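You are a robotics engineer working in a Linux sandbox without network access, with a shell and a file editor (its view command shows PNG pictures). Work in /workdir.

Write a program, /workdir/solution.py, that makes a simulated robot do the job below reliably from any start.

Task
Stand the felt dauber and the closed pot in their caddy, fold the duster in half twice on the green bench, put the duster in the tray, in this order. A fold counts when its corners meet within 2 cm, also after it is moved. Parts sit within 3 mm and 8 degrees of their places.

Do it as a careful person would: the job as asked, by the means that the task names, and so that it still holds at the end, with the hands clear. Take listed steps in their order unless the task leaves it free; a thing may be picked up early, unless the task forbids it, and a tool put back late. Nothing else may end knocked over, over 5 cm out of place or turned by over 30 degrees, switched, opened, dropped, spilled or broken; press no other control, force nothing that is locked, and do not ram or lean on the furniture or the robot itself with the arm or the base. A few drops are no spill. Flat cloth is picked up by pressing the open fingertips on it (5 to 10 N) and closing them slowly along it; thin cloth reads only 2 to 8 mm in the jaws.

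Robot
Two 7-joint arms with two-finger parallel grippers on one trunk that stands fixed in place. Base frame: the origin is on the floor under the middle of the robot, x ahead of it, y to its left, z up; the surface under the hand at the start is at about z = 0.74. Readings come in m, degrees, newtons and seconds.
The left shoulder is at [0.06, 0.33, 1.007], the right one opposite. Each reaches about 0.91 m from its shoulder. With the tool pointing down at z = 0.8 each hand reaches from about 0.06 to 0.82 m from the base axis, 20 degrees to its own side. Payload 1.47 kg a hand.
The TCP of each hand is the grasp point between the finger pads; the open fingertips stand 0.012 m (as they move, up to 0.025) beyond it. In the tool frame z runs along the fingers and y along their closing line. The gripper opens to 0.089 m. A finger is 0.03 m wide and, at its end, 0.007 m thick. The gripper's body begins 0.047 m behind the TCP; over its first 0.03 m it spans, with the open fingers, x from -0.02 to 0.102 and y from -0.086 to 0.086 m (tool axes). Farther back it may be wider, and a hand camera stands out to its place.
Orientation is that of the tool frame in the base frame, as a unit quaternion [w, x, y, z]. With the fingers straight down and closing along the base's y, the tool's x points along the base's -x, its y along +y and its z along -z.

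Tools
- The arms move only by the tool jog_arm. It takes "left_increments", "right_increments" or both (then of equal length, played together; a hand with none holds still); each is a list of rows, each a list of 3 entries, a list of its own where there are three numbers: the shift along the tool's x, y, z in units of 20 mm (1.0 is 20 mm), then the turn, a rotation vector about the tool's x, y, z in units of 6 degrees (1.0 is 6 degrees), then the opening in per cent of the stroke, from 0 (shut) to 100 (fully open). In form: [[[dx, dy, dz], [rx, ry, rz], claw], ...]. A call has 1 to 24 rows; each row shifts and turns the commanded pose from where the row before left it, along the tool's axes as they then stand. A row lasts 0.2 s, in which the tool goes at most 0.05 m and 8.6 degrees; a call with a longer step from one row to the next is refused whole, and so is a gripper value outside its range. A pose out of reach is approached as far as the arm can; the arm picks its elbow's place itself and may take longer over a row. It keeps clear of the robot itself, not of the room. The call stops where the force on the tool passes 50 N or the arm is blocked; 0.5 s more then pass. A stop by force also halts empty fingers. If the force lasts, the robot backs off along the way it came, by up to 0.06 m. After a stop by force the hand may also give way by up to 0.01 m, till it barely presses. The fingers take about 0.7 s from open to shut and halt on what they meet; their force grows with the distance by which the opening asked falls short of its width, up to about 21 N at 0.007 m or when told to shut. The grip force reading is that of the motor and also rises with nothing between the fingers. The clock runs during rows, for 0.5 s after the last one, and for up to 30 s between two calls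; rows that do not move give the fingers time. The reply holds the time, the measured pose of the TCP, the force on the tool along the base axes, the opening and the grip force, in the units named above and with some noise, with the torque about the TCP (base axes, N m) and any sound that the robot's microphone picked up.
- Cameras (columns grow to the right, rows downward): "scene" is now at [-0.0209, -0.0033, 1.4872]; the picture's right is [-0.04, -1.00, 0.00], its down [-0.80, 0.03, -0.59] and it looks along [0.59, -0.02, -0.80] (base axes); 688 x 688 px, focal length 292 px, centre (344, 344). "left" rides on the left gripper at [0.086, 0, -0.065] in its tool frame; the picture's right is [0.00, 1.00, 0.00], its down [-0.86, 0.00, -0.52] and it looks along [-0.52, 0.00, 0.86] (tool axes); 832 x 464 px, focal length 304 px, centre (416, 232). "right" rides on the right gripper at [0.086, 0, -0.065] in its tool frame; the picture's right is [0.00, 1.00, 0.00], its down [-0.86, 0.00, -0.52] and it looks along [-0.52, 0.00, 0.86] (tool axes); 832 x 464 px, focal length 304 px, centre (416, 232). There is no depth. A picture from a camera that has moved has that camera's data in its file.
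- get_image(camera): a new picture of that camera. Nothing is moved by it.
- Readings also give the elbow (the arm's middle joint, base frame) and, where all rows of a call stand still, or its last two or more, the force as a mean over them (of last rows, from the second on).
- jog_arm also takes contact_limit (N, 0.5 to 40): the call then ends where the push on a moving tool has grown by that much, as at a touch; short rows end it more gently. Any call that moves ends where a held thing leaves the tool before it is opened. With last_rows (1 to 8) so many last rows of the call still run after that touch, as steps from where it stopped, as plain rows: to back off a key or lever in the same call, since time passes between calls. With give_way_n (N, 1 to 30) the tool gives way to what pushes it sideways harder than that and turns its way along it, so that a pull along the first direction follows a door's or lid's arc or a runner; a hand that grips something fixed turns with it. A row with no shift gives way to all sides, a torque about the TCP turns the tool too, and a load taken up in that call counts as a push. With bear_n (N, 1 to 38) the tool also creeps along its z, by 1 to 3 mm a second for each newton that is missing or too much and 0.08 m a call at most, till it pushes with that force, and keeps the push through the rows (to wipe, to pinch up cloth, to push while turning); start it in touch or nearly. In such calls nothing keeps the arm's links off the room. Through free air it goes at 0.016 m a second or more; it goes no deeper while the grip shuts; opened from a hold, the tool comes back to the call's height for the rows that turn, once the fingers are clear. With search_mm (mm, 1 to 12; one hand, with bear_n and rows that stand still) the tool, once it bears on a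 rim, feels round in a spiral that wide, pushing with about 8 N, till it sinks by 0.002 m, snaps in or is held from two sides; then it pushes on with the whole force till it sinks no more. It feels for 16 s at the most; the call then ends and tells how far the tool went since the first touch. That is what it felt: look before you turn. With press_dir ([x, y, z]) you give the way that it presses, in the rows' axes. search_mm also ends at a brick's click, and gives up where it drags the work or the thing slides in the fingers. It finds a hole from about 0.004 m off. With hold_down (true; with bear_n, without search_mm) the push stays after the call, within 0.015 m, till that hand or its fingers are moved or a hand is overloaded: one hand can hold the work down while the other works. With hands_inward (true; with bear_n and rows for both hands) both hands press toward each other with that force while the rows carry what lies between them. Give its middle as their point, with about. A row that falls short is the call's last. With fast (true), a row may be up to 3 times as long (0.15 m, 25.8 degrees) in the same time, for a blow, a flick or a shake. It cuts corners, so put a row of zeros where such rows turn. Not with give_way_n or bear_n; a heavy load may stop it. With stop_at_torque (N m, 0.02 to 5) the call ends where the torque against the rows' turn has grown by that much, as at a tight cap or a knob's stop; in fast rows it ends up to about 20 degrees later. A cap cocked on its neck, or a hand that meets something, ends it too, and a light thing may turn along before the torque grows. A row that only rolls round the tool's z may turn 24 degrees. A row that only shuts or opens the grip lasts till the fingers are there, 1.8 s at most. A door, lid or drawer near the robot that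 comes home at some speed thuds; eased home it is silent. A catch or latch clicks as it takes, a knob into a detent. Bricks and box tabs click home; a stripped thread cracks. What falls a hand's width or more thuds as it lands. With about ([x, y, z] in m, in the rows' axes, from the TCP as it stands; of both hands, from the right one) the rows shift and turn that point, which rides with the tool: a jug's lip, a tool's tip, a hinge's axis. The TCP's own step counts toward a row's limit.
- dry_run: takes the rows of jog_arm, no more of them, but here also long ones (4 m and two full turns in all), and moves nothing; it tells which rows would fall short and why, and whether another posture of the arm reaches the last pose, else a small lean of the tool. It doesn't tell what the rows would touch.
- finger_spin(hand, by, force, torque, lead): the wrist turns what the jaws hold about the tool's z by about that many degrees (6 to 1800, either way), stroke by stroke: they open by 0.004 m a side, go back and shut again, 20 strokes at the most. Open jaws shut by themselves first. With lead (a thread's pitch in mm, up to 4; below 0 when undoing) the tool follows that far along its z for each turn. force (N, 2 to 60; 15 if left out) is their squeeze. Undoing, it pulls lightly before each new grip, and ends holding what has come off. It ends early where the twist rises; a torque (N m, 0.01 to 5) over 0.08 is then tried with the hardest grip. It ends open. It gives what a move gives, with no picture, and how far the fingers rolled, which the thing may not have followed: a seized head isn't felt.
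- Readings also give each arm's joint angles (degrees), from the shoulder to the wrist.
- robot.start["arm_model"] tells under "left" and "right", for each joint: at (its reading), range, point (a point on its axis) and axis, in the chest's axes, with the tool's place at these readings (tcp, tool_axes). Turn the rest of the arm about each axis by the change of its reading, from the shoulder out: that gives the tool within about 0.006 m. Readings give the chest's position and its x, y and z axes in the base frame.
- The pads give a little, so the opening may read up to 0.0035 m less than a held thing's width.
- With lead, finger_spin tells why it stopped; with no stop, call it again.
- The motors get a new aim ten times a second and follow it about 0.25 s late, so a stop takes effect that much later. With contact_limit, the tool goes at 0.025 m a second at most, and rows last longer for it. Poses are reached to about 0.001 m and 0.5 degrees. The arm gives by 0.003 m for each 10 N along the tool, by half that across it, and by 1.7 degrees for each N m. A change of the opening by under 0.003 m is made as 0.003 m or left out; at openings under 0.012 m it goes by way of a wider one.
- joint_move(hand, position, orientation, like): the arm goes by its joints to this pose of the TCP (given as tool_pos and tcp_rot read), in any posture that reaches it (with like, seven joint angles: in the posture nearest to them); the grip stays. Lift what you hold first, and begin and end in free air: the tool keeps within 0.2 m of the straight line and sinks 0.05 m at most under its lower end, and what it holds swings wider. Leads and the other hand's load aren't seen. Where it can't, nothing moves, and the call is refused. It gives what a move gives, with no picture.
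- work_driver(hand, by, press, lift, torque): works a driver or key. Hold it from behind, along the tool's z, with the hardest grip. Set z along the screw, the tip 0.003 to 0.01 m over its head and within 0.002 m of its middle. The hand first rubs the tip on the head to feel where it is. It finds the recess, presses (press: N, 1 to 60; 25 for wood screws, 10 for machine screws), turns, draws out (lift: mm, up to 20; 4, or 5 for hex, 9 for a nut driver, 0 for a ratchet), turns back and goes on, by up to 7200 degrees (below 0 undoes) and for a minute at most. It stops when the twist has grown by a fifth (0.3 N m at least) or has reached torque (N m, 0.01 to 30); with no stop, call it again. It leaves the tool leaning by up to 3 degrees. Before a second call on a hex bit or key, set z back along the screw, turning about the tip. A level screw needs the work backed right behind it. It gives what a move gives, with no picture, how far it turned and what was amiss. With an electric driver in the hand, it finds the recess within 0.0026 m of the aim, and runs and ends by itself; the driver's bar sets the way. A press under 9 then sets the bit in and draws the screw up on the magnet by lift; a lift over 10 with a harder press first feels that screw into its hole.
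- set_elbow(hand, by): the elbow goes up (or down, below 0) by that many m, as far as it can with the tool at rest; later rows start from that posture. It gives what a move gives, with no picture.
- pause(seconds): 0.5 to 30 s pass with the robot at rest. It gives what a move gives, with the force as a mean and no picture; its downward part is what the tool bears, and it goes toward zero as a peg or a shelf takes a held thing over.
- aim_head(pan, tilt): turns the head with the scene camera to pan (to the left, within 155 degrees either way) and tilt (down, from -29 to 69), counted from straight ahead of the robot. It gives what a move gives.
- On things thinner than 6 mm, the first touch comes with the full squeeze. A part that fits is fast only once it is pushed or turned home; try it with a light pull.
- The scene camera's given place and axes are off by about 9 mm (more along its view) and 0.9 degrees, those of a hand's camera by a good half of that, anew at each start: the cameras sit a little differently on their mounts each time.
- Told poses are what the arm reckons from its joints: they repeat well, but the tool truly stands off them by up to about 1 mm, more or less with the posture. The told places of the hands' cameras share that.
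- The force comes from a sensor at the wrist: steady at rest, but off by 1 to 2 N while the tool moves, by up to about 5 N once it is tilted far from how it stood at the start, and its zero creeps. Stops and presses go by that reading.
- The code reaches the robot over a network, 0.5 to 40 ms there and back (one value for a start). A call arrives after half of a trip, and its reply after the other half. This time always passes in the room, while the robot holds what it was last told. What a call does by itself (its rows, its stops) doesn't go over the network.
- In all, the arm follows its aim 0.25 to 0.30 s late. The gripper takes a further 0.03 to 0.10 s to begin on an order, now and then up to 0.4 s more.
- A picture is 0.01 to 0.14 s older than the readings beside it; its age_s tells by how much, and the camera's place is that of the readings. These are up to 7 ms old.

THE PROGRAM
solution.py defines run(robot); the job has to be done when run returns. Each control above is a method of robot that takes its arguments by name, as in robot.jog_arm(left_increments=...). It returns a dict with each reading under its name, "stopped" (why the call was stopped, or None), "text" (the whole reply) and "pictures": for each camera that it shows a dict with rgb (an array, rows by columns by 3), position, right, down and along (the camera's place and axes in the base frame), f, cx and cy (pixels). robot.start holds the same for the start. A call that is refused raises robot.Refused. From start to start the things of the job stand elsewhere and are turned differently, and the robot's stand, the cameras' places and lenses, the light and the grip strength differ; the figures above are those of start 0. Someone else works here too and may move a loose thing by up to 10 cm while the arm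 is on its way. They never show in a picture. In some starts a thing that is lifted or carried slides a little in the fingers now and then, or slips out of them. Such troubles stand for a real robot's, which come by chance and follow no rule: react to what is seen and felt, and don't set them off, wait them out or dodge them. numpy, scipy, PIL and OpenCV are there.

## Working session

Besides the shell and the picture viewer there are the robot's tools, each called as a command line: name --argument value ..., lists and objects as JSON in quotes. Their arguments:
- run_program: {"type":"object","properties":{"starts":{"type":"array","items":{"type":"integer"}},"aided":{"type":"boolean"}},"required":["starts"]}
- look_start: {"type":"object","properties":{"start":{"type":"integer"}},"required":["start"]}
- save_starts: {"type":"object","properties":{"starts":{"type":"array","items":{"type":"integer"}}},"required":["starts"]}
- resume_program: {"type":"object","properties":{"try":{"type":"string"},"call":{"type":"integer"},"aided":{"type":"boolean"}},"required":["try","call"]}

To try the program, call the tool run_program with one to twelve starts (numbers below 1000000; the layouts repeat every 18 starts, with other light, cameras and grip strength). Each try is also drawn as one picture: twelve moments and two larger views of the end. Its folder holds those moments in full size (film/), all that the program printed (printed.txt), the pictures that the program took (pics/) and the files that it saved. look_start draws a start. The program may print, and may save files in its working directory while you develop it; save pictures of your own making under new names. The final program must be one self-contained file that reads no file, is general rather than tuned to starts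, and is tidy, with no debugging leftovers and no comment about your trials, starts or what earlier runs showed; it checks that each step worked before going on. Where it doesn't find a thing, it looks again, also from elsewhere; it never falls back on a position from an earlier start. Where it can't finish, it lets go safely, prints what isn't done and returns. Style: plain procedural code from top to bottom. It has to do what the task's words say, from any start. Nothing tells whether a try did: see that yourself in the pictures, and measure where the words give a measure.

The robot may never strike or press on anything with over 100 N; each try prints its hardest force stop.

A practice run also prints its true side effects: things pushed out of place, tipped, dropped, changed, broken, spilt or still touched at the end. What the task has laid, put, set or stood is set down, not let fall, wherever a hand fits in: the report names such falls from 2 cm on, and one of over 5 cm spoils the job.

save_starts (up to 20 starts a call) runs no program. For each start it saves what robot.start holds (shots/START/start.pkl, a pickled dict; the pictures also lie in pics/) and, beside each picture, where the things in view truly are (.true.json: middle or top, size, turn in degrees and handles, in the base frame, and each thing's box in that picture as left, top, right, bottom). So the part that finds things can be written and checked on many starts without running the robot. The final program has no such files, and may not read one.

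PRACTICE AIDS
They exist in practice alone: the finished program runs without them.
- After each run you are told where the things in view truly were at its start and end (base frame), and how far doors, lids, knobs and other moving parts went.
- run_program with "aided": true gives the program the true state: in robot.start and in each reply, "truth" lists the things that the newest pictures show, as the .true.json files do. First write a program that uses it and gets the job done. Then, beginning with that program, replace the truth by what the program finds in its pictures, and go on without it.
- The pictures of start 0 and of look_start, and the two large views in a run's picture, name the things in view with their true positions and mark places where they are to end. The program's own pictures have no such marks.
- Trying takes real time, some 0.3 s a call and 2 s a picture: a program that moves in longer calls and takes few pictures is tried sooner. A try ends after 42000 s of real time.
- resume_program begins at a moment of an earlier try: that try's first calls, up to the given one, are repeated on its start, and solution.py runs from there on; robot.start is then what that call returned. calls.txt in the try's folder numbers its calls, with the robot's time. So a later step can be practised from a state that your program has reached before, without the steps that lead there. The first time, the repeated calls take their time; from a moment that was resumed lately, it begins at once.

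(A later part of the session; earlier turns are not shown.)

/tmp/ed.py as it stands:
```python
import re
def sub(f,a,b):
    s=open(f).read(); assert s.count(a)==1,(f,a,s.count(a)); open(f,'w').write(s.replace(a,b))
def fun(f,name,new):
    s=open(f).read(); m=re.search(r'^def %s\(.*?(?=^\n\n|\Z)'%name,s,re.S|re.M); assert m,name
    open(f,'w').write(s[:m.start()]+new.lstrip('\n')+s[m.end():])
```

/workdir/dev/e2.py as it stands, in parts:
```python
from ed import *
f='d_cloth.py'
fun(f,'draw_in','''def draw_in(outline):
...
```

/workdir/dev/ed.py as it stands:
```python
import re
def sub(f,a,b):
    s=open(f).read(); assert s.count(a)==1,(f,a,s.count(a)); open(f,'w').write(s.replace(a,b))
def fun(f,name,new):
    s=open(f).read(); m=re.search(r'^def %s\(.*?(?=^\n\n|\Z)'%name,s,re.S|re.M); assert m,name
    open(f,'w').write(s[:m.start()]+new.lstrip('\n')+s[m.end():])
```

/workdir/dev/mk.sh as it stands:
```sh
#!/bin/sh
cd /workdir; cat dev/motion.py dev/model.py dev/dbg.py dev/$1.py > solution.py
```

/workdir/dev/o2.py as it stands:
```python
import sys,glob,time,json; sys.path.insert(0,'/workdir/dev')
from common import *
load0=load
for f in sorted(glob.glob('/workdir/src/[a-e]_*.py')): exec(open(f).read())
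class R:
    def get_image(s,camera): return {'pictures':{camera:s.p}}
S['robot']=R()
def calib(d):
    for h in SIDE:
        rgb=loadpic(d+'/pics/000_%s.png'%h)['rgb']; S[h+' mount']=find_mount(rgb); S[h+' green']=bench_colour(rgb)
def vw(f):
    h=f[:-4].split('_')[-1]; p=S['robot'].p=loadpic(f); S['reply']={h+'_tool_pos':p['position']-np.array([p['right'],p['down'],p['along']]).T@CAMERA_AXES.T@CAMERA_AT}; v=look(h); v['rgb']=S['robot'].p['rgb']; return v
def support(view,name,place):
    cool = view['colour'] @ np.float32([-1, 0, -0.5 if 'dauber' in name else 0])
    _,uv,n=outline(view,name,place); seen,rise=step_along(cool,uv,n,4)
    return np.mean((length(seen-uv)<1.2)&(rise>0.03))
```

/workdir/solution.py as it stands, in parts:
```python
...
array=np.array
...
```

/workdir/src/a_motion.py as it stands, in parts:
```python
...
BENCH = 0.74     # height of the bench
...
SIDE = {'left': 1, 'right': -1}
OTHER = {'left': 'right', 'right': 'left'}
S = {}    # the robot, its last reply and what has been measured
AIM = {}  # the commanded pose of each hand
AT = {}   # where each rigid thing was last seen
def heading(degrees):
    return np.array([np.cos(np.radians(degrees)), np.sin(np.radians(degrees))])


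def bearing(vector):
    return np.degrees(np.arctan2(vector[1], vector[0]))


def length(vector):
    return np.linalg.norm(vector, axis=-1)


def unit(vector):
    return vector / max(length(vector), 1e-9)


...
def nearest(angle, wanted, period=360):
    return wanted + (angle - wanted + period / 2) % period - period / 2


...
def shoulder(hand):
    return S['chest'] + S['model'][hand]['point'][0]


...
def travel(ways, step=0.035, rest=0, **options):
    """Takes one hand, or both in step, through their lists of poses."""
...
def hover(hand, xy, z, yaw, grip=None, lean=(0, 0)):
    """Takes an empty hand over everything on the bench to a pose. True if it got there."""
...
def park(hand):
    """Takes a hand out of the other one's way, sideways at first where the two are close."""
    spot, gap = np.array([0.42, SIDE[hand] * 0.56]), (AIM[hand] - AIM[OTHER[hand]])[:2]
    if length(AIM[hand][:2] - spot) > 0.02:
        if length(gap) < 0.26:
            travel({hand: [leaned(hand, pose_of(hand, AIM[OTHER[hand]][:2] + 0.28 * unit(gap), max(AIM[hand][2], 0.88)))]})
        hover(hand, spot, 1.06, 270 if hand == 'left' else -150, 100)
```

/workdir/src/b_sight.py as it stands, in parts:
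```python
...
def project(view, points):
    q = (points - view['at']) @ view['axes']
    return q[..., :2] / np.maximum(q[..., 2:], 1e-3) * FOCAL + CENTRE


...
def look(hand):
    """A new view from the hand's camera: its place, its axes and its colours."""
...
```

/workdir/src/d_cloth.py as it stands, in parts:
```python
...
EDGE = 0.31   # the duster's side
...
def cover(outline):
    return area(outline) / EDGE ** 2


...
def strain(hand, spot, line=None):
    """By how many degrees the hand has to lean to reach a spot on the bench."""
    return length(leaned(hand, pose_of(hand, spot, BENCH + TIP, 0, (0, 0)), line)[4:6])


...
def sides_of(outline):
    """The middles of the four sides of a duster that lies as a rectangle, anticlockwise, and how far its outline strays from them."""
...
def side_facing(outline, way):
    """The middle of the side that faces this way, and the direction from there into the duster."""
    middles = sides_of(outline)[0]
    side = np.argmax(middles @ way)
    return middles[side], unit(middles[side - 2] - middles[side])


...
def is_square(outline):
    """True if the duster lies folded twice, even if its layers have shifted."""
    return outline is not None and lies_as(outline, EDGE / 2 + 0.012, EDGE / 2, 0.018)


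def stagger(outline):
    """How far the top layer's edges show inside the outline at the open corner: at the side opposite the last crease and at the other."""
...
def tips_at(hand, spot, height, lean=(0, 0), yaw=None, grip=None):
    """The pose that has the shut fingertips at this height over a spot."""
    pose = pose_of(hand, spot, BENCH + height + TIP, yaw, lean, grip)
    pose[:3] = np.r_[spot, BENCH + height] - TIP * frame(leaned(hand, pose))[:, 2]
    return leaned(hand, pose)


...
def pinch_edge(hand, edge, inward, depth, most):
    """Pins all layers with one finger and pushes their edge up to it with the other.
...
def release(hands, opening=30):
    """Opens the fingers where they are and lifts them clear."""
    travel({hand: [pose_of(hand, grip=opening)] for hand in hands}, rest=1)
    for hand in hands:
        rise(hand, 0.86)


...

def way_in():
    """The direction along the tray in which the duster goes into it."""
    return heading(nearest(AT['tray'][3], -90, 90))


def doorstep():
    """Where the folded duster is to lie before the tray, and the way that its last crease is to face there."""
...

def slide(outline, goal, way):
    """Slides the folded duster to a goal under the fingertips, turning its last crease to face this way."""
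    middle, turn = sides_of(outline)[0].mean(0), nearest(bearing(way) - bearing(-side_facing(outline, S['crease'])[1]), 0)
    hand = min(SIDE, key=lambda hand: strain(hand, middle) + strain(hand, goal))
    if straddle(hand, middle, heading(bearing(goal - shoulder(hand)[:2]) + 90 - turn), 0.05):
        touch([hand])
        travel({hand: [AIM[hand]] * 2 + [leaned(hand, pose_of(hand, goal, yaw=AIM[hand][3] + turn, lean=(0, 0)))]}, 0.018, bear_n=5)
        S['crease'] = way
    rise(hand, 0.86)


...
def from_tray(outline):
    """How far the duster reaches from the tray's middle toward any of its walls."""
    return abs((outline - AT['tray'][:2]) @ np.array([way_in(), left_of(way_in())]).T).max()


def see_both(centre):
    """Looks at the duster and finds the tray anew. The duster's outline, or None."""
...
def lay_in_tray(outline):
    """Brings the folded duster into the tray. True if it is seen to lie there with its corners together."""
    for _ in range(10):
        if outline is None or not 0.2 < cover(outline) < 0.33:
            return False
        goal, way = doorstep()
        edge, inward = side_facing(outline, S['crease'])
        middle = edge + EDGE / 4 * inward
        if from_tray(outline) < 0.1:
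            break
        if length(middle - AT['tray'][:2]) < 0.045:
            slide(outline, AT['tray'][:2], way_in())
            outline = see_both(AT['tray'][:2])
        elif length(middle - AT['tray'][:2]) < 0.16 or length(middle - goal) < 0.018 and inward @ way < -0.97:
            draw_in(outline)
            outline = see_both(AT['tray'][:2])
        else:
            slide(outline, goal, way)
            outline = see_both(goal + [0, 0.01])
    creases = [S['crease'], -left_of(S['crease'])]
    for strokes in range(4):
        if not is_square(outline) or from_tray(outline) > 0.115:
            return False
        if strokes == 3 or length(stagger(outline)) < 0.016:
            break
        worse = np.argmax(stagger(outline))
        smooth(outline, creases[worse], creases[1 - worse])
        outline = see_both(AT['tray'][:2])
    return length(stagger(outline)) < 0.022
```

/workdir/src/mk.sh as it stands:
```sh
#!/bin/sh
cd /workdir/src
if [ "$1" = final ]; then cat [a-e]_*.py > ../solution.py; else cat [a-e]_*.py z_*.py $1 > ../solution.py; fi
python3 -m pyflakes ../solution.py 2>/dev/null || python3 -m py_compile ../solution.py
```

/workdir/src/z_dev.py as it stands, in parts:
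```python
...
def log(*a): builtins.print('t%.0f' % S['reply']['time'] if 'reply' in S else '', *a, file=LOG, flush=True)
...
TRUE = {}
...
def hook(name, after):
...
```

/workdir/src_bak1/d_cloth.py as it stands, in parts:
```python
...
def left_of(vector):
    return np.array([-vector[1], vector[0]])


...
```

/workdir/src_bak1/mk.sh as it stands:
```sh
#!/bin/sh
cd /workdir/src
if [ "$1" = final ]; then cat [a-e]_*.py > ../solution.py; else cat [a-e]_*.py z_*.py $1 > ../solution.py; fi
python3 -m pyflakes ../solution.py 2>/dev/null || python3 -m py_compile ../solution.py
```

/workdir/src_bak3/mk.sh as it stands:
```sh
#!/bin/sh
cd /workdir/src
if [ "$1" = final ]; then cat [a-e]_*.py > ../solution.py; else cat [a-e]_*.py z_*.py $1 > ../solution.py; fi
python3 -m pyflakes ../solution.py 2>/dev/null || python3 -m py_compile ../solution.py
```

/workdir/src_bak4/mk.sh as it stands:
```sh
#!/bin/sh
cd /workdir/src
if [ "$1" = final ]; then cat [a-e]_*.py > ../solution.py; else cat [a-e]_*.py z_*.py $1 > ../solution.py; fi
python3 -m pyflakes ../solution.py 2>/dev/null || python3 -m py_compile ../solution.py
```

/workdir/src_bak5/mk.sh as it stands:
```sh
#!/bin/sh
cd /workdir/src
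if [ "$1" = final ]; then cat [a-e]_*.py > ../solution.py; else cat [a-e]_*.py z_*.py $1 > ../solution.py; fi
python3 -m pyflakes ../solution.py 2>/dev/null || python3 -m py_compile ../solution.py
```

```bash
cd /workdir/src; cat > ../dev/e1.py <<'EOF'
from ed import *
s=open('d_cloth.py').read()
a=s.index('def way_in'); b=s.index('def slide')
s=s[:a]+'''def route(side, turn):
    """A way into the tray for the folded duster, closed corner first: the places of its middle and the directions of its diagonal.

    It follows one of the tray's diagonals, but starts out turned by so many degrees from it.
    """
    ways = heading(nearest(AT['tray'][3], -90, 90) + side * (45 - np.linspace(turn, min(turn, 12), 9))).T
    left_to_go = np.interp(turn, (0, 20), (0.29, 0.268)) / 8 * (np.cumsum(ways[::-1], 0)[::-1] - ways[-1])
    return AT['tray'][:2] - left_to_go + 0.035 * (ways - ways[-1]), ways


def toil(plan):
    """How poor a route is: for its turn, for being hard to reach and for passing close to the caddy."""
    middles, ways = route(*plan)
    flanks = np.vstack([middles + aside * left_of(ways.T).T for aside in (-0.112, -0.08, 0.08, 0.112)])
    room = min(length(flanks - AT[name][:2]).min() for name in ('lid', 'dauber'))
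    grips = middles + 0.062 * ways
    leans = [strain('right', grips[0], left_of(ways[0])) - 18, strain('right', grips[3]) - 27, min(strain(hand, middles[0]) for hand in SIDE) - 16]
    return plan[1] + 8 * np.maximum(leans, 0).sum() + 4000 * max(0.035 - room, 0)


'''+s[b:]
open('d_cloth.py','w').write(s)
fun('d_cloth.py','draw_in','''
def closed_corner(outline):
    """The corner where the two creases meet, and the direction in which it points."""
    outward = -unit(side_facing(outline, S['crease'])[1] + side_facing(outline, -left_of(S['crease']))[1])
    middle = sides_of(outline)[0].mean(0)
    return middle + outward * ((outline - middle) @ outward).max(), outward


def draw_in(outline, middles, ways):
    """Takes the folded duster by its closed corner, where all layers hang together, and draws it low over the rim."""
    corner, outward = closed_corner(outline)
    if not pinch_edge('right', corner, -outward, 0.05, 0.02):
        return
    fading = np.linspace(1, 0, len(ways))
    spots = middles + 0.068 * ways
    spots += fading[:, None] * (AIM['right'][:2] - spots[0])
    yaws = AIM['right'][3] + nearest(bearing(ways.T) - bearing(outward), 0)
    yaws += fading * (AIM['right'][3] - yaws[0])
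    heights = np.interp(length(spots - spots[-1]), [0, 0.04, 0.1], [0.022, 0.045, 0.06])
    travel({'right': [tips_at('right', spots[0], 0.02)] + [tips_at('right', spot, height, yaw=yaw) for spot, height, yaw in zip(spots, heights, yaws)]}, 0.015)
    if length(AIM['right'][:2] - spots[-1]) < 0.02:
        for s, height in ((0.008, 0.022), (0.01, 0.036), (0.035, 0.045)):
            travel({'right': [tips_at('right', spots[-1] + s * ways[-1], height, grip=40)]}, 0.015, rest=2)
    release(['right'], 40)
    S['crease'] = heading(bearing(ways[-1]) + 45)
''')
sub('d_cloth.py',"np.array([way_in(), left_of(way_in())]).T).max()","heading(AT['tray'][3] + np.array([0, 90]))).max()")
sub('d_cloth.py','''    for _ in range(10):
        if outline is None or not 0.2 < cover(outline) < 0.33:
            return False
        goal, way = doorstep()
        edge, inward = side_facing(outline, S['crease'])
        middle = edge + EDGE / 4 * inward
        if from_tray(outline) < 0.1:
            break
        if length(middle - AT['tray'][:2]) < 0.045:
            slide(outline, AT['tray'][:2], way_in())
            outline = see_both(AT['tray'][:2])
        elif length(middle - AT['tray'][:2]) < 0.16 or length(middle - goal) < 0.018 and inward @ way < -0.97:
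            draw_in(outline)
            outline = see_both(AT['tray'][:2])
        else:
            slide(outline, goal, way)
            outline = see_both(goal + [0, 0.01])
''','''    plan = min(((side, turn) for turn in range(0, 81, 4) for side in (-1, 1)), key=toil)
    for _ in range(10):
        if outline is None or not 0.2 < cover(outline) < 0.33:
            return False
        middles, ways = route(*plan)
        middle, outward = sides_of(outline)[0].mean(0), closed_corner(outline)[1]
        if from_tray(outline) < 0.1:
            break
        if length(middle - middles[-1]) < 0.045:
            slide(outline, middles[-1], heading(nearest(AT['tray'][3], bearing(S['crease']), 90)))
            outline = see_both(middles[-1])
        elif length(middle - middles[-1]) < 0.2 or length(middle - middles[0]) < 0.012 and outward @ ways[0] > 0.99:
            draw_in(outline, middles, ways)
            outline = see_both(middles[-1])
        else:
            slide(outline, middles[0], heading(bearing(ways[0]) + 45))
            outline = see_both(middles[0])
''')
EOF
PYTHONPATH=../dev python3 ../dev/e1.py; cat c_parts.py; sed -n '/^def others/,/^$/p;/^def survey/,/^$/p' b_sight.py
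```

```text
# ---------------------------------------------------------------- dauber, pot and lid

# For each part: the height of the grip over its foot, its width there and the opening to come down with.
GRIPS = {'dauber': (0.047, 0.019, 50), 'pot': (0.041, 0.049, 80), 'lid': (0.045, 0.018, 50)}
YAW = {'left': 255, 'right': -90}


def survey(names, first=0):
    """Looks over the bench, stretch by stretch, till these things are found. True if all are."""
    park('left')
    missing = set(names)
    for offset in np.roll([(0.15, -0.44), (0.1, -0.56), (0.2, -0.26), (0.36, -0.42), (0.06, -0.36), (0.3, -0.6)], -first, 0):
        spot = S['corner'] + offset
        hover('right', (max(spot[0], 0.32), spot[1]), 1.05, -90, 100)
        view = look('right')
        for name in sorted(missing):
            place = find(view, name, spot, 0.2)
            if place is not None:
                AT[name] = place
                missing.remove(name)
        if not missing:
            return True
    return False


def inspect(hand, name, yaw):
    """Comes nearer to a part and finds it anew, till it is where it was expected. True if it is."""
    for z in (0.95, 0.87, 0.87, 0.87):
        hover(hand, AT[name][:2], z, yaw, 100)
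        place = find(look(hand), name, AT[name], 0.04, AT[name][2])
        if place is None:
            return False
        shift, AT[name] = length((place - AT[name])[:2]), place
        if z < 0.9 and shift < 0.008:
            return True
    return False


def seat_of(name):
    return placed(np.array(SEATS[name]), AT['caddy'])


def others(name=None):
    """Points on the rigid things besides this one."""
    return np.vstack([placed(THINGS[other][0], AT[other]) for other in AT if other != name])


def choose_grip(name):
    """A hand that reaches the part and its seat, and a yaw at which the fingers have room."""
    near = others(name) - AT[name][:3]
    near = near[near[:, 2] > 0.02, :2]
    choices = []
    for hand in ('right', 'left'):
        for turn in (0, -30, 30, -60, 60, -90):
            yaw = YAW[hand] + turn
            crowd = np.sum((abs(near @ heading(yaw)) < 0.022) & (abs(near @ heading(yaw + 90)) < GRIPS[name][2] / 200 * STROKE + 0.02))
            lean = sum(length(leaned(hand, pose_of(hand, spot[:2], BENCH + 0.05, yaw, (0, 0)))[4:6]) for spot in (AT[name], seat_of(name)))
            choices.append((lean + crowd, len(choices), hand, yaw))
    return min(choices)[2:]


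def holds(hand, name):
    return abs(width(hand) - GRIPS[name][1]) < 0.006


def pick(hand, name):
    """Comes down on a standing part and grips it. True if it is held."""
    height, _, opening = GRIPS[name]
    move(hand, AT[name][:2], AT[name][2] + height + 0.05, grip=opening, rest=1)
    if move(hand, z=AT[name][2] + height, lean=(0, 0), step=0.005, contact_limit=4):
        move(hand, grip=0)
    return holds(hand, name)


def let_go(hand, name):
    move(hand, grip=(GRIPS[name][1] + 0.014) / STROKE * 100, rest=1)
    rise(hand, 0.86)


def carry(hand, name, spot):
    """Carries the held part just over what is in the way, to above a spot. True if it is still held."""
    points, way = others(name), spot[:2] - AIM[hand][:2]
    along = np.clip((points[:, :2] - AIM[hand][:2]) @ unit(way), 0, length(way))
    in_way = length(points[:, :2] - AIM[hand][:2] - np.outer(along, unit(way))) < THINGS[name][2] / 2 + 0.012
    z = np.max(points[in_way, 2], initial=spot[2] + 0.012) + 0.012 + GRIPS[name][0]
    travel({hand: [pose_of(hand, z=z), pose_of(hand, spot[:2], z, YAW[hand], (0, 0))]}, step=0.02, rest=1)
    return holds(hand, name)


def insert(hand, name):
    """Lowers the held part into its seat, feeling for it if need be. True if it has sunk in."""
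    home = seat_of(name)[2] + GRIPS[name][0]
    if move(hand, z=home - 0.006, step=0.005, contact_limit=4):
        return False
    if pos(hand)[2] < home + 0.016:
        play({hand: [AIM[hand]] * 8}, bear_n=10)
        if pos(hand)[2] > home + 0.007:
            play({hand: [AIM[hand]] * 3}, bear_n=10, search_mm=6)
    return pos(hand)[2] < home + 0.007


def seated(hand, name):
    """Looks at the caddy from above. True if the part is seen in its seat."""
    for _ in range(2):
        hover(hand, seat_of('pot')[:2] / 2 + seat_of('dauber')[:2] / 2, 0.9, YAW[hand], 100)
        view = look(hand)
        caddy = find(view, 'caddy', AT['caddy'], 0.04)
        if caddy is not None:
            AT['caddy'] = caddy
            seat = seat_of(name)
            place = find(view, name, seat, 0.02, seat[2])
            if place is not None:
                AT[name] = place
            return place is not None and length(place[:2] - seat[:2]) < 0.004
        if not survey(['caddy']):
            return False
    return False


def stow(name):
    """Brings a part to its seat. True once it is seen there."""
    for attempt in range(6):
        hand, yaw = choose_grip(name)
        park(OTHER[hand])
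        if seated(hand, name):
            return True
        if not inspect(hand, name, yaw):
            survey([name], attempt)
            continue
        start = AT[name].copy()
        if pick(hand, name) and carry(hand, name, seat_of(name)) and not insert(hand, name) and carry(hand, name, start):
            move(hand, z=start[2] + GRIPS[name][0] - 0.01, step=0.005, contact_limit=4)
        let_go(hand, name)
    return seated(hand, name)
```

```bash
cd /workdir; cat > dev/x31.py <<'EOF'
def experiment():
    o=see_both(AT['tray'][:2]); c,out=closed_corner(o); m=sides_of(o)[0].mean(0); corner=2*m-c; V=[]
    for aside,z,lean,back in ((0,0.83,0,0.0),(0,0.82,25,0.0),(-45,0.82,25,0),(45,0.82,25,0),(0,0.86,25,0.02),(180,0.83,0,0)):
        w=heading(bearing(out)+aside); yaw=nearest(bearing(w),-150)
        hover('right',corner+(back-0.035*(lean>0))*w,z,yaw,100,lean*w); v=look('right')
        px=project(v,np.r_[corner+0.01*out,BENCH+0.008][None])[0].astype(int); p=np.pad(S['pic']['rgb'],((100,100),(100,100),(0,0)))[px[1]+20:px[1]+180,px[0]+20:px[0]+180,::-1]
        V.append(cv2.resize(np.ascontiguousarray(p),(480,480),interpolation=cv2.INTER_CUBIC)); log(aside,px,AIM['right'].round(2))
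    cv2.imwrite('snap.jpg',np.vstack([np.hstack(V[:3]),np.hstack(V[3:])]))
EOF
python3 dev/resume.py 087_start92 11 x31.py
```

```text
['269 506.1 s get_image\n']
```

resume_program --try "087_start92" --call 269 --aided true

```text
start 92: the program ran to its end; ended at 536 s after 24 calls; force stops 0; side effects: none; picture: runs/100_start92/film.png
truly, at the start (base frame, m): caddy middle [0.46, -0.245, 0.748], turned -75.0 degrees; turned pot middle [0.45, -0.071, 0.759], turned 76.0 degrees; turned lid middle [0.348, -0.209, 0.756], turned -109.0 degrees; felt dauber middle [0.335, -0.069, 0.767], turned -178.0 degrees; duster middle [0.507, 0.125, 0.756], its own corners [[0.525, 0.175, 0.741], [0.609, 0.163, 0.755], [0.42, 0.036, 0.741], [0.459, 0.19, 0.741]], 27% lying open; green bench top [0.64, -0.32, 0.74], turned 180.0 degrees; tray top [0.649, -0.207, 0.745], turned -81.0 degrees; maple pillar middle [0.412, -0.373, 0.822], turned -90.0 degrees; maple pillar middle [0.412, -0.421, 0.822], turned -90.0 degrees; red candle middle [0.358, -0.373, 0.78], turned -90.0 degrees; maple pillar middle [0.412, -0.469, 0.822], turned -90.0 degrees; red candle middle [0.358, -0.421, 0.78], turned -90.0 degrees; maple pillar middle [0.412, -0.517, 0.822], turned -90.0 degrees; red candle middle [0.358, -0.469, 0.78], turned -90.0 degrees; pillar rack middle [0.385, -0.445, 0.752], turned -90.0 degrees; red candle middle [0.358, -0.517, 0.78], turned -90.0 degrees
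truly, at the end (base frame, m): caddy middle [0.461, -0.245, 0.748], turned -75.0 degrees; turned pot middle [0.454, -0.218, 0.763], turned 78.0 degrees; turned lid middle [0.454, -0.218, 0.79], turned -109.0 degrees; felt dauber middle [0.472, -0.287, 0.771], turned -178.0 degrees; duster middle [0.651, -0.203, 0.749], its own corners [[0.716, -0.132, 0.749], [0.709, -0.111, 0.746], [0.712, -0.111, 0.746], [0.716, -0.124, 0.748]], 26% lying open; green bench top [0.64, -0.32, 0.74], turned 180.0 degrees; tray top [0.649, -0.207, 0.745], turned -81.0 degrees; tray middle [0.649, -0.207, 0.755], turned -81.0 degrees; postal carton right bottom flap middle [0.395, 0.62, 0.744], turned to -0.0 degrees (shut 90.0, open 0.0); postal carton back bottom flap middle [0.391, 0.65, 0.751], turned to 0.0 degrees (shut 90.0, open 0.0); postal carton right wall middle [0.48, 0.62, 0.744], turned to 2.0 degrees (shut 90.0, open 0.0); postal carton back wall middle [0.48, 0.65, 0.751], turned to 178.0 degrees (shut 90.0, open 0.0); red tape gun middle [0.504, 0.45, 0.769], turned 0.0 degrees; vane wheel middle [0.578, -0.43, 0.763], turned -90.0 degrees; postal carton back top flap middle [0.569, 0.65, 0.751], turned to 0.0 degrees (shut 90.0, open 0.0); maple pillar middle [0.412, -0.373, 0.822], turned -90.0 degrees
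truly, parts that move: postal carton right bottom flap turns from 90 (shut) to 0 (open) degrees: -0 at the start, -0 to -0 on the way, -0 at the end; postal carton back bottom flap turns from 90 (shut) to 0 (open) degrees: 0 at the start, 0 to 0 on the way, 0 at the end; postal carton right wall turns from 90 (shut) to 0 (open) degrees: 2 at the start, 2 to 2 on the way, 2 at the end; postal carton back wall turns from 90 (shut) to 0 (open) degrees: 178 at the start, 178 to 178 on the way, 178 at the end; postal carton back top flap turns from 90 (shut) to 0 (open) degrees: 0 at the start, 0 to 0 on the way, 0 at the end; postal carton front bottom flap turns from 90 (shut) to 0 (open) degrees: 0 at the start, 0 to 0 on the way, 0 at the end; postal carton left bottom flap turns from 90 (shut) to 0 (open) degrees: 0 at the start, 0 to 0 on the way, 0 at the end
```

```bash
cd /workdir; cat runs/100*/log.txt | cut -c1-130; cp runs/100*/snap.jpg dev/v.jpg
```

```text
t508 T A0.28 162x167 s8 st1,1 gap 22 top 39 (716 -132 9)(709 -111 6)(712 -111 6)(716 -124 8)
t508  find tray (650 -206) 9 sc0.97 err(1 1) 
t510 0 [416 237] [ 7.1000e-01 -1.2000e-01  8.3000e-01 -1.2537e+02 -0.0000e+00 -0.0000e+00
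  1.0000e+02]
t513 0 [389 283] [ 7.3000e-01 -9.0000e-02  8.2000e-01 -1.2537e+02  8.1100e+00 -1.2260e+01
  1.0000e+02]
t518 -45 [435 298] [ 7.5000e-01 -1.1000e-01  8.2000e-01 -1.7037e+02  2.9800e+00  4.6300e+00
  1.0000e+02]
t524 45 [395 234] [ 7.100e-01 -8.000e-02  8.200e-01 -8.037e+01  7.920e+00 -2.322e+01
  1.000e+02]
t529 0 [379 211] [ 7.2000e-01 -1.0000e-01  8.6000e-01 -1.2537e+02  5.4000e+00 -1.3600e+01
  1.0000e+02]
t536 180 [416 206] [ 7.1000e-01 -1.2000e-01  8.3000e-01 -3.0537e+02  0.0000e+00  0.0000e+00
  1.0000e+02]
```

View /workdir/dev/v.jpg

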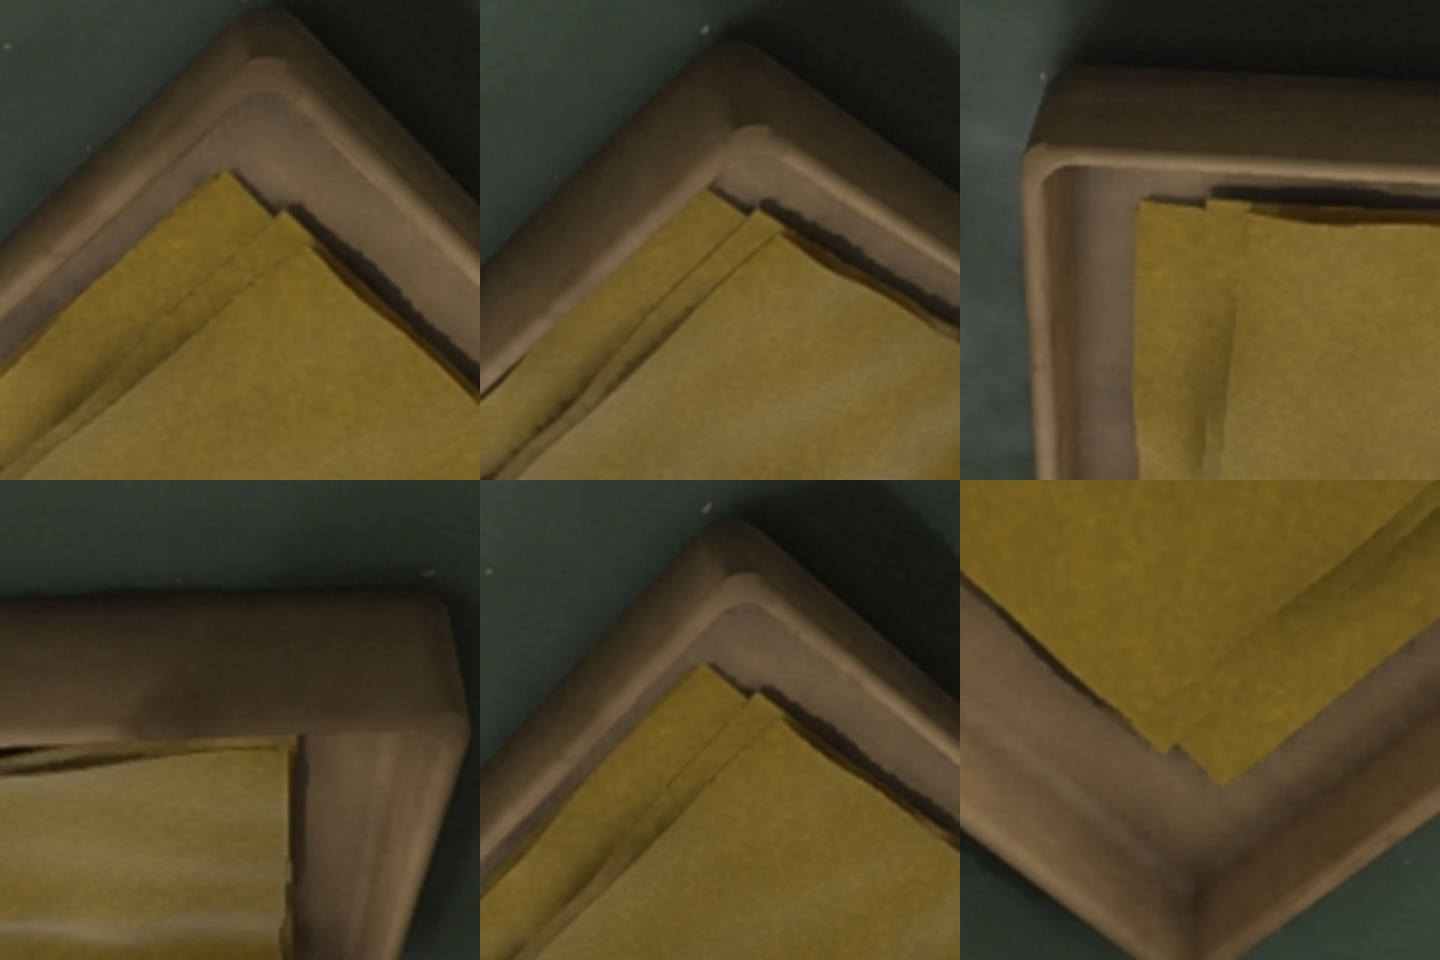

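```bash
cd /workdir; cat > dev/b3.py <<'EOF'
class Over(Exception): pass
_sd = see_duster
CL=[]
def close_look(o,tag):
    c,out=closed_corner(o); corner=2*sides_of(o)[0].mean(0)-c
    hand=min(SIDE,key=lambda h: length(corner-shoulder(h)[:2]))
    park(OTHER[hand]); hover(hand,corner-0.015*out,0.83,nearest(bearing(out),180*SIDE[hand]),100,10*out); v=look(hand)
    CL.append(dict(tag=tag,hand=hand,view={k: v[k] for k in ('at', 'axes')},rgb=S['pic']['rgb'],outline=o,truth=TRUE.get('duster'),crease=S['crease'],green={h: S[h + ' green'] for h in SIDE},AT=dict(AT),old=stagger(o),corner=S['corner']))
    pickle.dump(CL,open('close.pkl','wb'))
def see_duster(*a):
    if S['reply']['time'] > 1100: raise Over
    o=_sd(*a)
    if 'crease' in S and is_square(o) and S.pop('want',0): close_look(o,S['reply']['time'])
    return o
for _n in ('pat','draw_in','smooth'): hook(_n, lambda r,*a: S.update(want=1))
hook('slide', lambda r,o,goal,way: S.update(want=length(goal-AT['tray'][:2])<0.05))
hook('route', lambda r,*a: S.update(plan=a))
hook('draw_in', lambda r,*a: log('  plan',S['plan']))
_dj = do_job
def do_job():
    try: return _dj()
    except Over: return 'time'
EOF
cd src; sh mk.sh ../dev/b3.py
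```

```text
(no output)
```

run_program --starts '[108,109,110,111,112,113,114,115,116,117,118,124]' --aided true

```text
start 108: the program ran to its end; ended at 1121 s after 569 calls; force stops 0; side effects: none; picture: runs/101_start108/film.png
truly, at the start (base frame, m): caddy middle [0.496, -0.263, 0.748], turned -86.0 degrees; turned pot middle [0.501, -0.103, 0.759], turned -87.0 degrees; turned lid middle [0.41, -0.083, 0.756], turned -51.0 degrees; felt dauber middle [0.403, -0.231, 0.767], turned -127.0 degrees; duster middle [0.547, 0.089, 0.759], its own corners [[0.579, 0.126, 0.743], [0.646, 0.093, 0.761], [0.447, 0.03, 0.741], [0.51, 0.157, 0.744]], 25% lying open; green bench top [0.69, -0.37, 0.74], turned -180.0 degrees; tray top [0.69, -0.236, 0.745], turned -115.0 degrees; maple pillar middle [0.462, -0.423, 0.822], turned -90.0 degrees; maple pillar middle [0.462, -0.471, 0.822], turned -90.0 degrees; maple pillar middle [0.462, -0.519, 0.822], turned -90.0 degrees; red candle middle [0.408, -0.423, 0.78], turned -90.0 degrees; red candle middle [0.408, -0.471, 0.78], turned -90.0 degrees; maple pillar middle [0.462, -0.567, 0.822], turned -90.0 degrees; red candle middle [0.408, -0.519, 0.78], turned -90.0 degrees; pillar rack middle [0.435, -0.495, 0.752], turned -90.0 degrees; red candle middle [0.408, -0.567, 0.78], turned -90.0 degrees
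truly, at the end (base frame, m): caddy middle [0.497, -0.264, 0.748], turned -87.0 degrees; turned pot middle [0.496, -0.235, 0.763], turned 20.0 degrees; turned lid middle [0.496, -0.235, 0.79], turned -51.0 degrees; felt dauber middle [0.499, -0.307, 0.771], turned -126.0 degrees; duster middle [0.517, 0.087, 0.742], its own corners [[0.665, -0.057, 0.752], [0.363, -0.069, 0.744], [0.364, 0.241, 0.747], [0.659, 0.223, 0.741]], 96% lying open; green bench top [0.69, -0.37, 0.74], turned -180.0 degrees; tray top [0.69, -0.236, 0.745], turned -115.0 degrees; maple pillar middle [0.462, -0.567, 0.822], turned -90.0 degrees; maple pillar middle [0.462, -0.519, 0.822], turned -90.0 degrees; maple pillar middle [0.462, -0.471, 0.822], turned -90.0 degrees; maple pillar middle [0.462, -0.423, 0.822], turned -90.0 degrees; red candle middle [0.408, -0.567, 0.78], turned -90.0 degrees; red candle middle [0.408, -0.519, 0.78], turned -90.0 degrees; turned tree middle [0.408, -0.646, 0.783], turned -90.0 degrees; red candle middle [0.408, -0.471, 0.78], turned -90.0 degrees; turned tree middle [0.408, -0.693, 0.783], turned -90.0 degrees
truly, parts that move: postal carton back bottom flap turns from 90 (shut) to 0 (open) degrees: 0 at the start, 0 to 0 on the way, 0 at the end; postal carton back wall turns from 90 (shut) to 0 (open) degrees: 178 at the start, 178 to 178 on the way, 178 at the end; postal carton back top flap turns from 90 (shut) to 0 (open) degrees: 0 at the start, 0 to 0 on the way, 0 at the end; postal carton front bottom flap turns from 90 (shut) to 0 (open) degrees: 0 at the start, 0 to 0 on the way, 0 at the end; postal carton left bottom flap turns from 90 (shut) to 0 (open) degrees: 0 at the start, 0 to 0 on the way, 0 at the end; postal carton left wall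 turns from 90 (shut) to 0 (open) degrees: 2 at the start, 2 to 2 on the way, 2 at the end; postal carton left top flap turns from 90 (shut) to 0 (open) degrees: 0 at the start, 0 to 0 on the way, 0 at the end
Not done: time.

start 109: the program ran to its end; ended at 869 s after 474 calls; force stops 0; side effects: none; picture: runs/101_start109/film.png
truly, at the start (base frame, m): caddy middle [0.397, -0.249, 0.748], turned -96.0 degrees; turned pot middle [0.304, -0.088, 0.759], turned -106.0 degrees; turned lid middle [0.295, -0.236, 0.756], turned -151.0 degrees; felt dauber middle [0.398, -0.358, 0.767], turned 32.0 degrees; duster middle [0.403, 0.031, 0.756], its own corners [[0.436, 0.053, 0.741], [0.491, -0.007, 0.764], [0.294, -0.011, 0.741], [0.383, 0.107, 0.741]], 26% lying open; green bench top [0.59, -0.37, 0.74], turned 180.0 degrees; tray top [0.581, -0.246, 0.745], turned -82.0 degrees; maple pillar middle [0.362, -0.423, 0.822], turned -90.0 degrees; maple pillar middle [0.362, -0.471, 0.822], turned -90.0 degrees; maple pillar middle [0.362, -0.519, 0.822], turned -90.0 degrees; red candle middle [0.308, -0.423, 0.78], turned -90.0 degrees; red candle middle [0.308, -0.471, 0.78], turned -90.0 degrees; maple pillar middle [0.362, -0.567, 0.822], turned -90.0 degrees; red candle middle [0.308, -0.519, 0.78], turned -90.0 degrees; pillar rack middle [0.335, -0.495, 0.752], turned -90.0 degrees; vane wheel middle [0.528, -0.48, 0.763], turned -90.0 degrees
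truly, at the end (base frame, m): caddy middle [0.397, -0.25, 0.748], turned -95.0 degrees; turned pot middle [0.4, -0.222, 0.763], turned -106.0 degrees; turned lid middle [0.399, -0.222, 0.79], turned -151.0 degrees; felt dauber middle [0.393, -0.293, 0.771], turned 32.0 degrees; duster middle [0.587, -0.249, 0.748], its own corners [[0.656, -0.17, 0.746], [0.657, -0.169, 0.746], [0.654, -0.175, 0.757], [0.63, -0.204, 0.746]], 26% lying open; green bench top [0.59, -0.37, 0.74], turned 180.0 degrees; tray top [0.581, -0.246, 0.745], turned -82.0 degrees; maple pillar middle [0.362, -0.567, 0.822], turned -90.0 degrees; maple pillar middle [0.362, -0.519, 0.822], turned -90.0 degrees; maple pillar middle [0.362, -0.471, 0.822], turned -90.0 degrees; maple pillar middle [0.362, -0.423, 0.822], turned -90.0 degrees; red candle middle [0.308, -0.567, 0.78], turned -90.0 degrees; red candle middle [0.308, -0.519, 0.78], turned -90.0 degrees; postal carton back wall middle [0.43, 0.6, 0.751], turned to 178.0 degrees (shut 90.0, open 0.0); turned tree middle [0.308, -0.646, 0.783], turned -90.0 degrees; red candle middle [0.308, -0.471, 0.78], turned -90.0 degrees
truly, parts that move: postal carton right wall turns from 90 (shut) to 0 (open) degrees: 2 at the start, 2 to 2 on the way, 2 at the end; postal carton back wall turns from 90 (shut) to 0 (open) degrees: 178 at the start, 178 to 178 on the way, 178 at the end; postal carton back bottom flap turns from 90 (shut) to 0 (open) degrees: 0 at the start, 0 to 0 on the way, 0 at the end; postal carton back top flap turns from 90 (shut) to 0 (open) degrees: 0 at the start, 0 to 0 on the way, 0 at the end; postal carton front bottom flap turns from 90 (shut) to 0 (open) degrees: 0 at the start, 0 to 0 on the way, 0 at the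 end; postal carton left wall turns from 90 (shut) to 0 (open) degrees: 2 at the start, 2 to 2 on the way, 2 at the end; postal carton left bottom flap turns from 90 (shut) to 0 (open) degrees: 0 at the start, 0 to 0 on the way, 0 at the end; postal carton left top flap turns from 90 (shut) to 0 (open) degrees: 0 at the start, 0 to 0 on the way, 0 at the end
Done.

start 110: the program ran to its end; ended at 526 s after 301 calls; force stops 0; side effects: none; picture: runs/101_start110/film.png
truly, at the start (base frame, m): caddy middle [0.46, -0.245, 0.748], turned -75.0 degrees; turned pot middle [0.45, -0.071, 0.759], turned 76.0 degrees; turned lid middle [0.348, -0.209, 0.756], turned -109.0 degrees; felt dauber middle [0.335, -0.069, 0.767], turned -178.0 degrees; duster middle [0.507, 0.125, 0.756], its own corners [[0.525, 0.175, 0.741], [0.609, 0.163, 0.755], [0.42, 0.036, 0.741], [0.459, 0.19, 0.741]], 27% lying open; green bench top [0.64, -0.32, 0.74], turned 180.0 degrees; tray top [0.649, -0.207, 0.745], turned -81.0 degrees; maple pillar middle [0.412, -0.373, 0.822], turned -90.0 degrees; maple pillar middle [0.412, -0.421, 0.822], turned -90.0 degrees; red candle middle [0.358, -0.373, 0.78], turned -90.0 degrees; maple pillar middle [0.412, -0.469, 0.822], turned -90.0 degrees; red candle middle [0.358, -0.421, 0.78], turned -90.0 degrees; maple pillar middle [0.412, -0.517, 0.822], turned -90.0 degrees; red candle middle [0.358, -0.469, 0.78], turned -90.0 degrees; pillar rack middle [0.385, -0.445, 0.752], turned -90.0 degrees; red candle middle [0.358, -0.517, 0.78], turned -90.0 degrees
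truly, at the end (base frame, m): caddy middle [0.461, -0.245, 0.748], turned -75.0 degrees; turned pot middle [0.454, -0.218, 0.763], turned 79.0 degrees; turned lid middle [0.454, -0.217, 0.79], turned -109.0 degrees; felt dauber middle [0.472, -0.286, 0.771], turned -178.0 degrees; duster middle [0.652, -0.198, 0.749], its own corners [[0.712, -0.115, 0.751], [0.707, -0.109, 0.751], [0.704, -0.111, 0.751], [0.707, -0.11, 0.752]], 25% lying open; green bench top [0.64, -0.32, 0.74], turned 180.0 degrees; tray top [0.649, -0.207, 0.745], turned -81.0 degrees; maple pillar middle [0.412, -0.517, 0.822], turned -90.0 degrees; maple pillar middle [0.412, -0.469, 0.822], turned -90.0 degrees; maple pillar middle [0.412, -0.421, 0.822], turned -90.0 degrees; turned tree middle [0.358, -0.596, 0.783], turned -90.0 degrees; red candle middle [0.358, -0.517, 0.78], turned -90.0 degrees; turned tree middle [0.358, -0.643, 0.783], turned -90.0 degrees; red candle middle [0.358, -0.469, 0.78], turned -90.0 degrees; maple pillar middle [0.412, -0.373, 0.822], turned -90.0 degrees; fan shaft middle [0.358, -0.784, 0.825], turned -90.0 degrees
truly, parts that move: postal carton back bottom flap turns from 90 (shut) to 0 (open) degrees: 0 at the start, 0 to 0 on the way, 0 at the end; postal carton back wall turns from 90 (shut) to 0 (open) degrees: 178 at the start, 178 to 178 on the way, 178 at the end; postal carton back top flap turns from 90 (shut) to 0 (open) degrees: 0 at the start, 0 to 0 on the way, 0 at the end; postal carton front bottom flap turns from 90 (shut) to 0 (open) degrees: 0 at the start, 0 to 0 on the way, 0 at the end; postal carton left bottom flap turns from 90 (shut) to 0 (open) degrees: 0 at the start, 0 to 0 on the way, 0 at the end; postal carton left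 wall turns from 90 (shut) to 0 (open) degrees: 2 at the start, 2 to 2 on the way, 2 at the end; postal carton left top flap turns from 90 (shut) to 0 (open) degrees: 0 at the start, 0 to 0 on the way, 0 at the end
Done.

start 111: the program ran to its end; ended at 407 s after 231 calls; force stops 0; side effects: none; picture: runs/101_start111/film.png
truly, at the start (base frame, m): caddy middle [0.4, -0.1, 0.748], turned -90.0 degrees; turned pot middle [0.301, -0.05, 0.759], turned 38.0 degrees; turned lid middle [0.372, 0.063, 0.756], turned -110.0 degrees; felt dauber middle [0.384, -0.203, 0.767], turned 22.0 degrees; duster middle [0.463, 0.233, 0.756], its own corners [[0.508, 0.251, 0.741], [0.549, 0.168, 0.761], [0.335, 0.225, 0.741], [0.469, 0.322, 0.741]], 29% lying open; green bench top [0.59, -0.22, 0.74], turned 180.0 degrees; tray top [0.589, -0.086, 0.745], turned -80.0 degrees; maple pillar middle [0.362, -0.273, 0.822], turned -90.0 degrees; maple pillar middle [0.362, -0.321, 0.822], turned -90.0 degrees; maple pillar middle [0.362, -0.369, 0.822], turned -90.0 degrees; red candle middle [0.308, -0.273, 0.78], turned -90.0 degrees; red candle middle [0.308, -0.321, 0.78], turned -90.0 degrees; maple pillar middle [0.362, -0.417, 0.822], turned -90.0 degrees; vane wheel middle [0.528, -0.33, 0.763], turned -90.0 degrees; red candle middle [0.308, -0.369, 0.78], turned -90.0 degrees; pillar rack middle [0.335, -0.345, 0.752], turned -90.0 degrees
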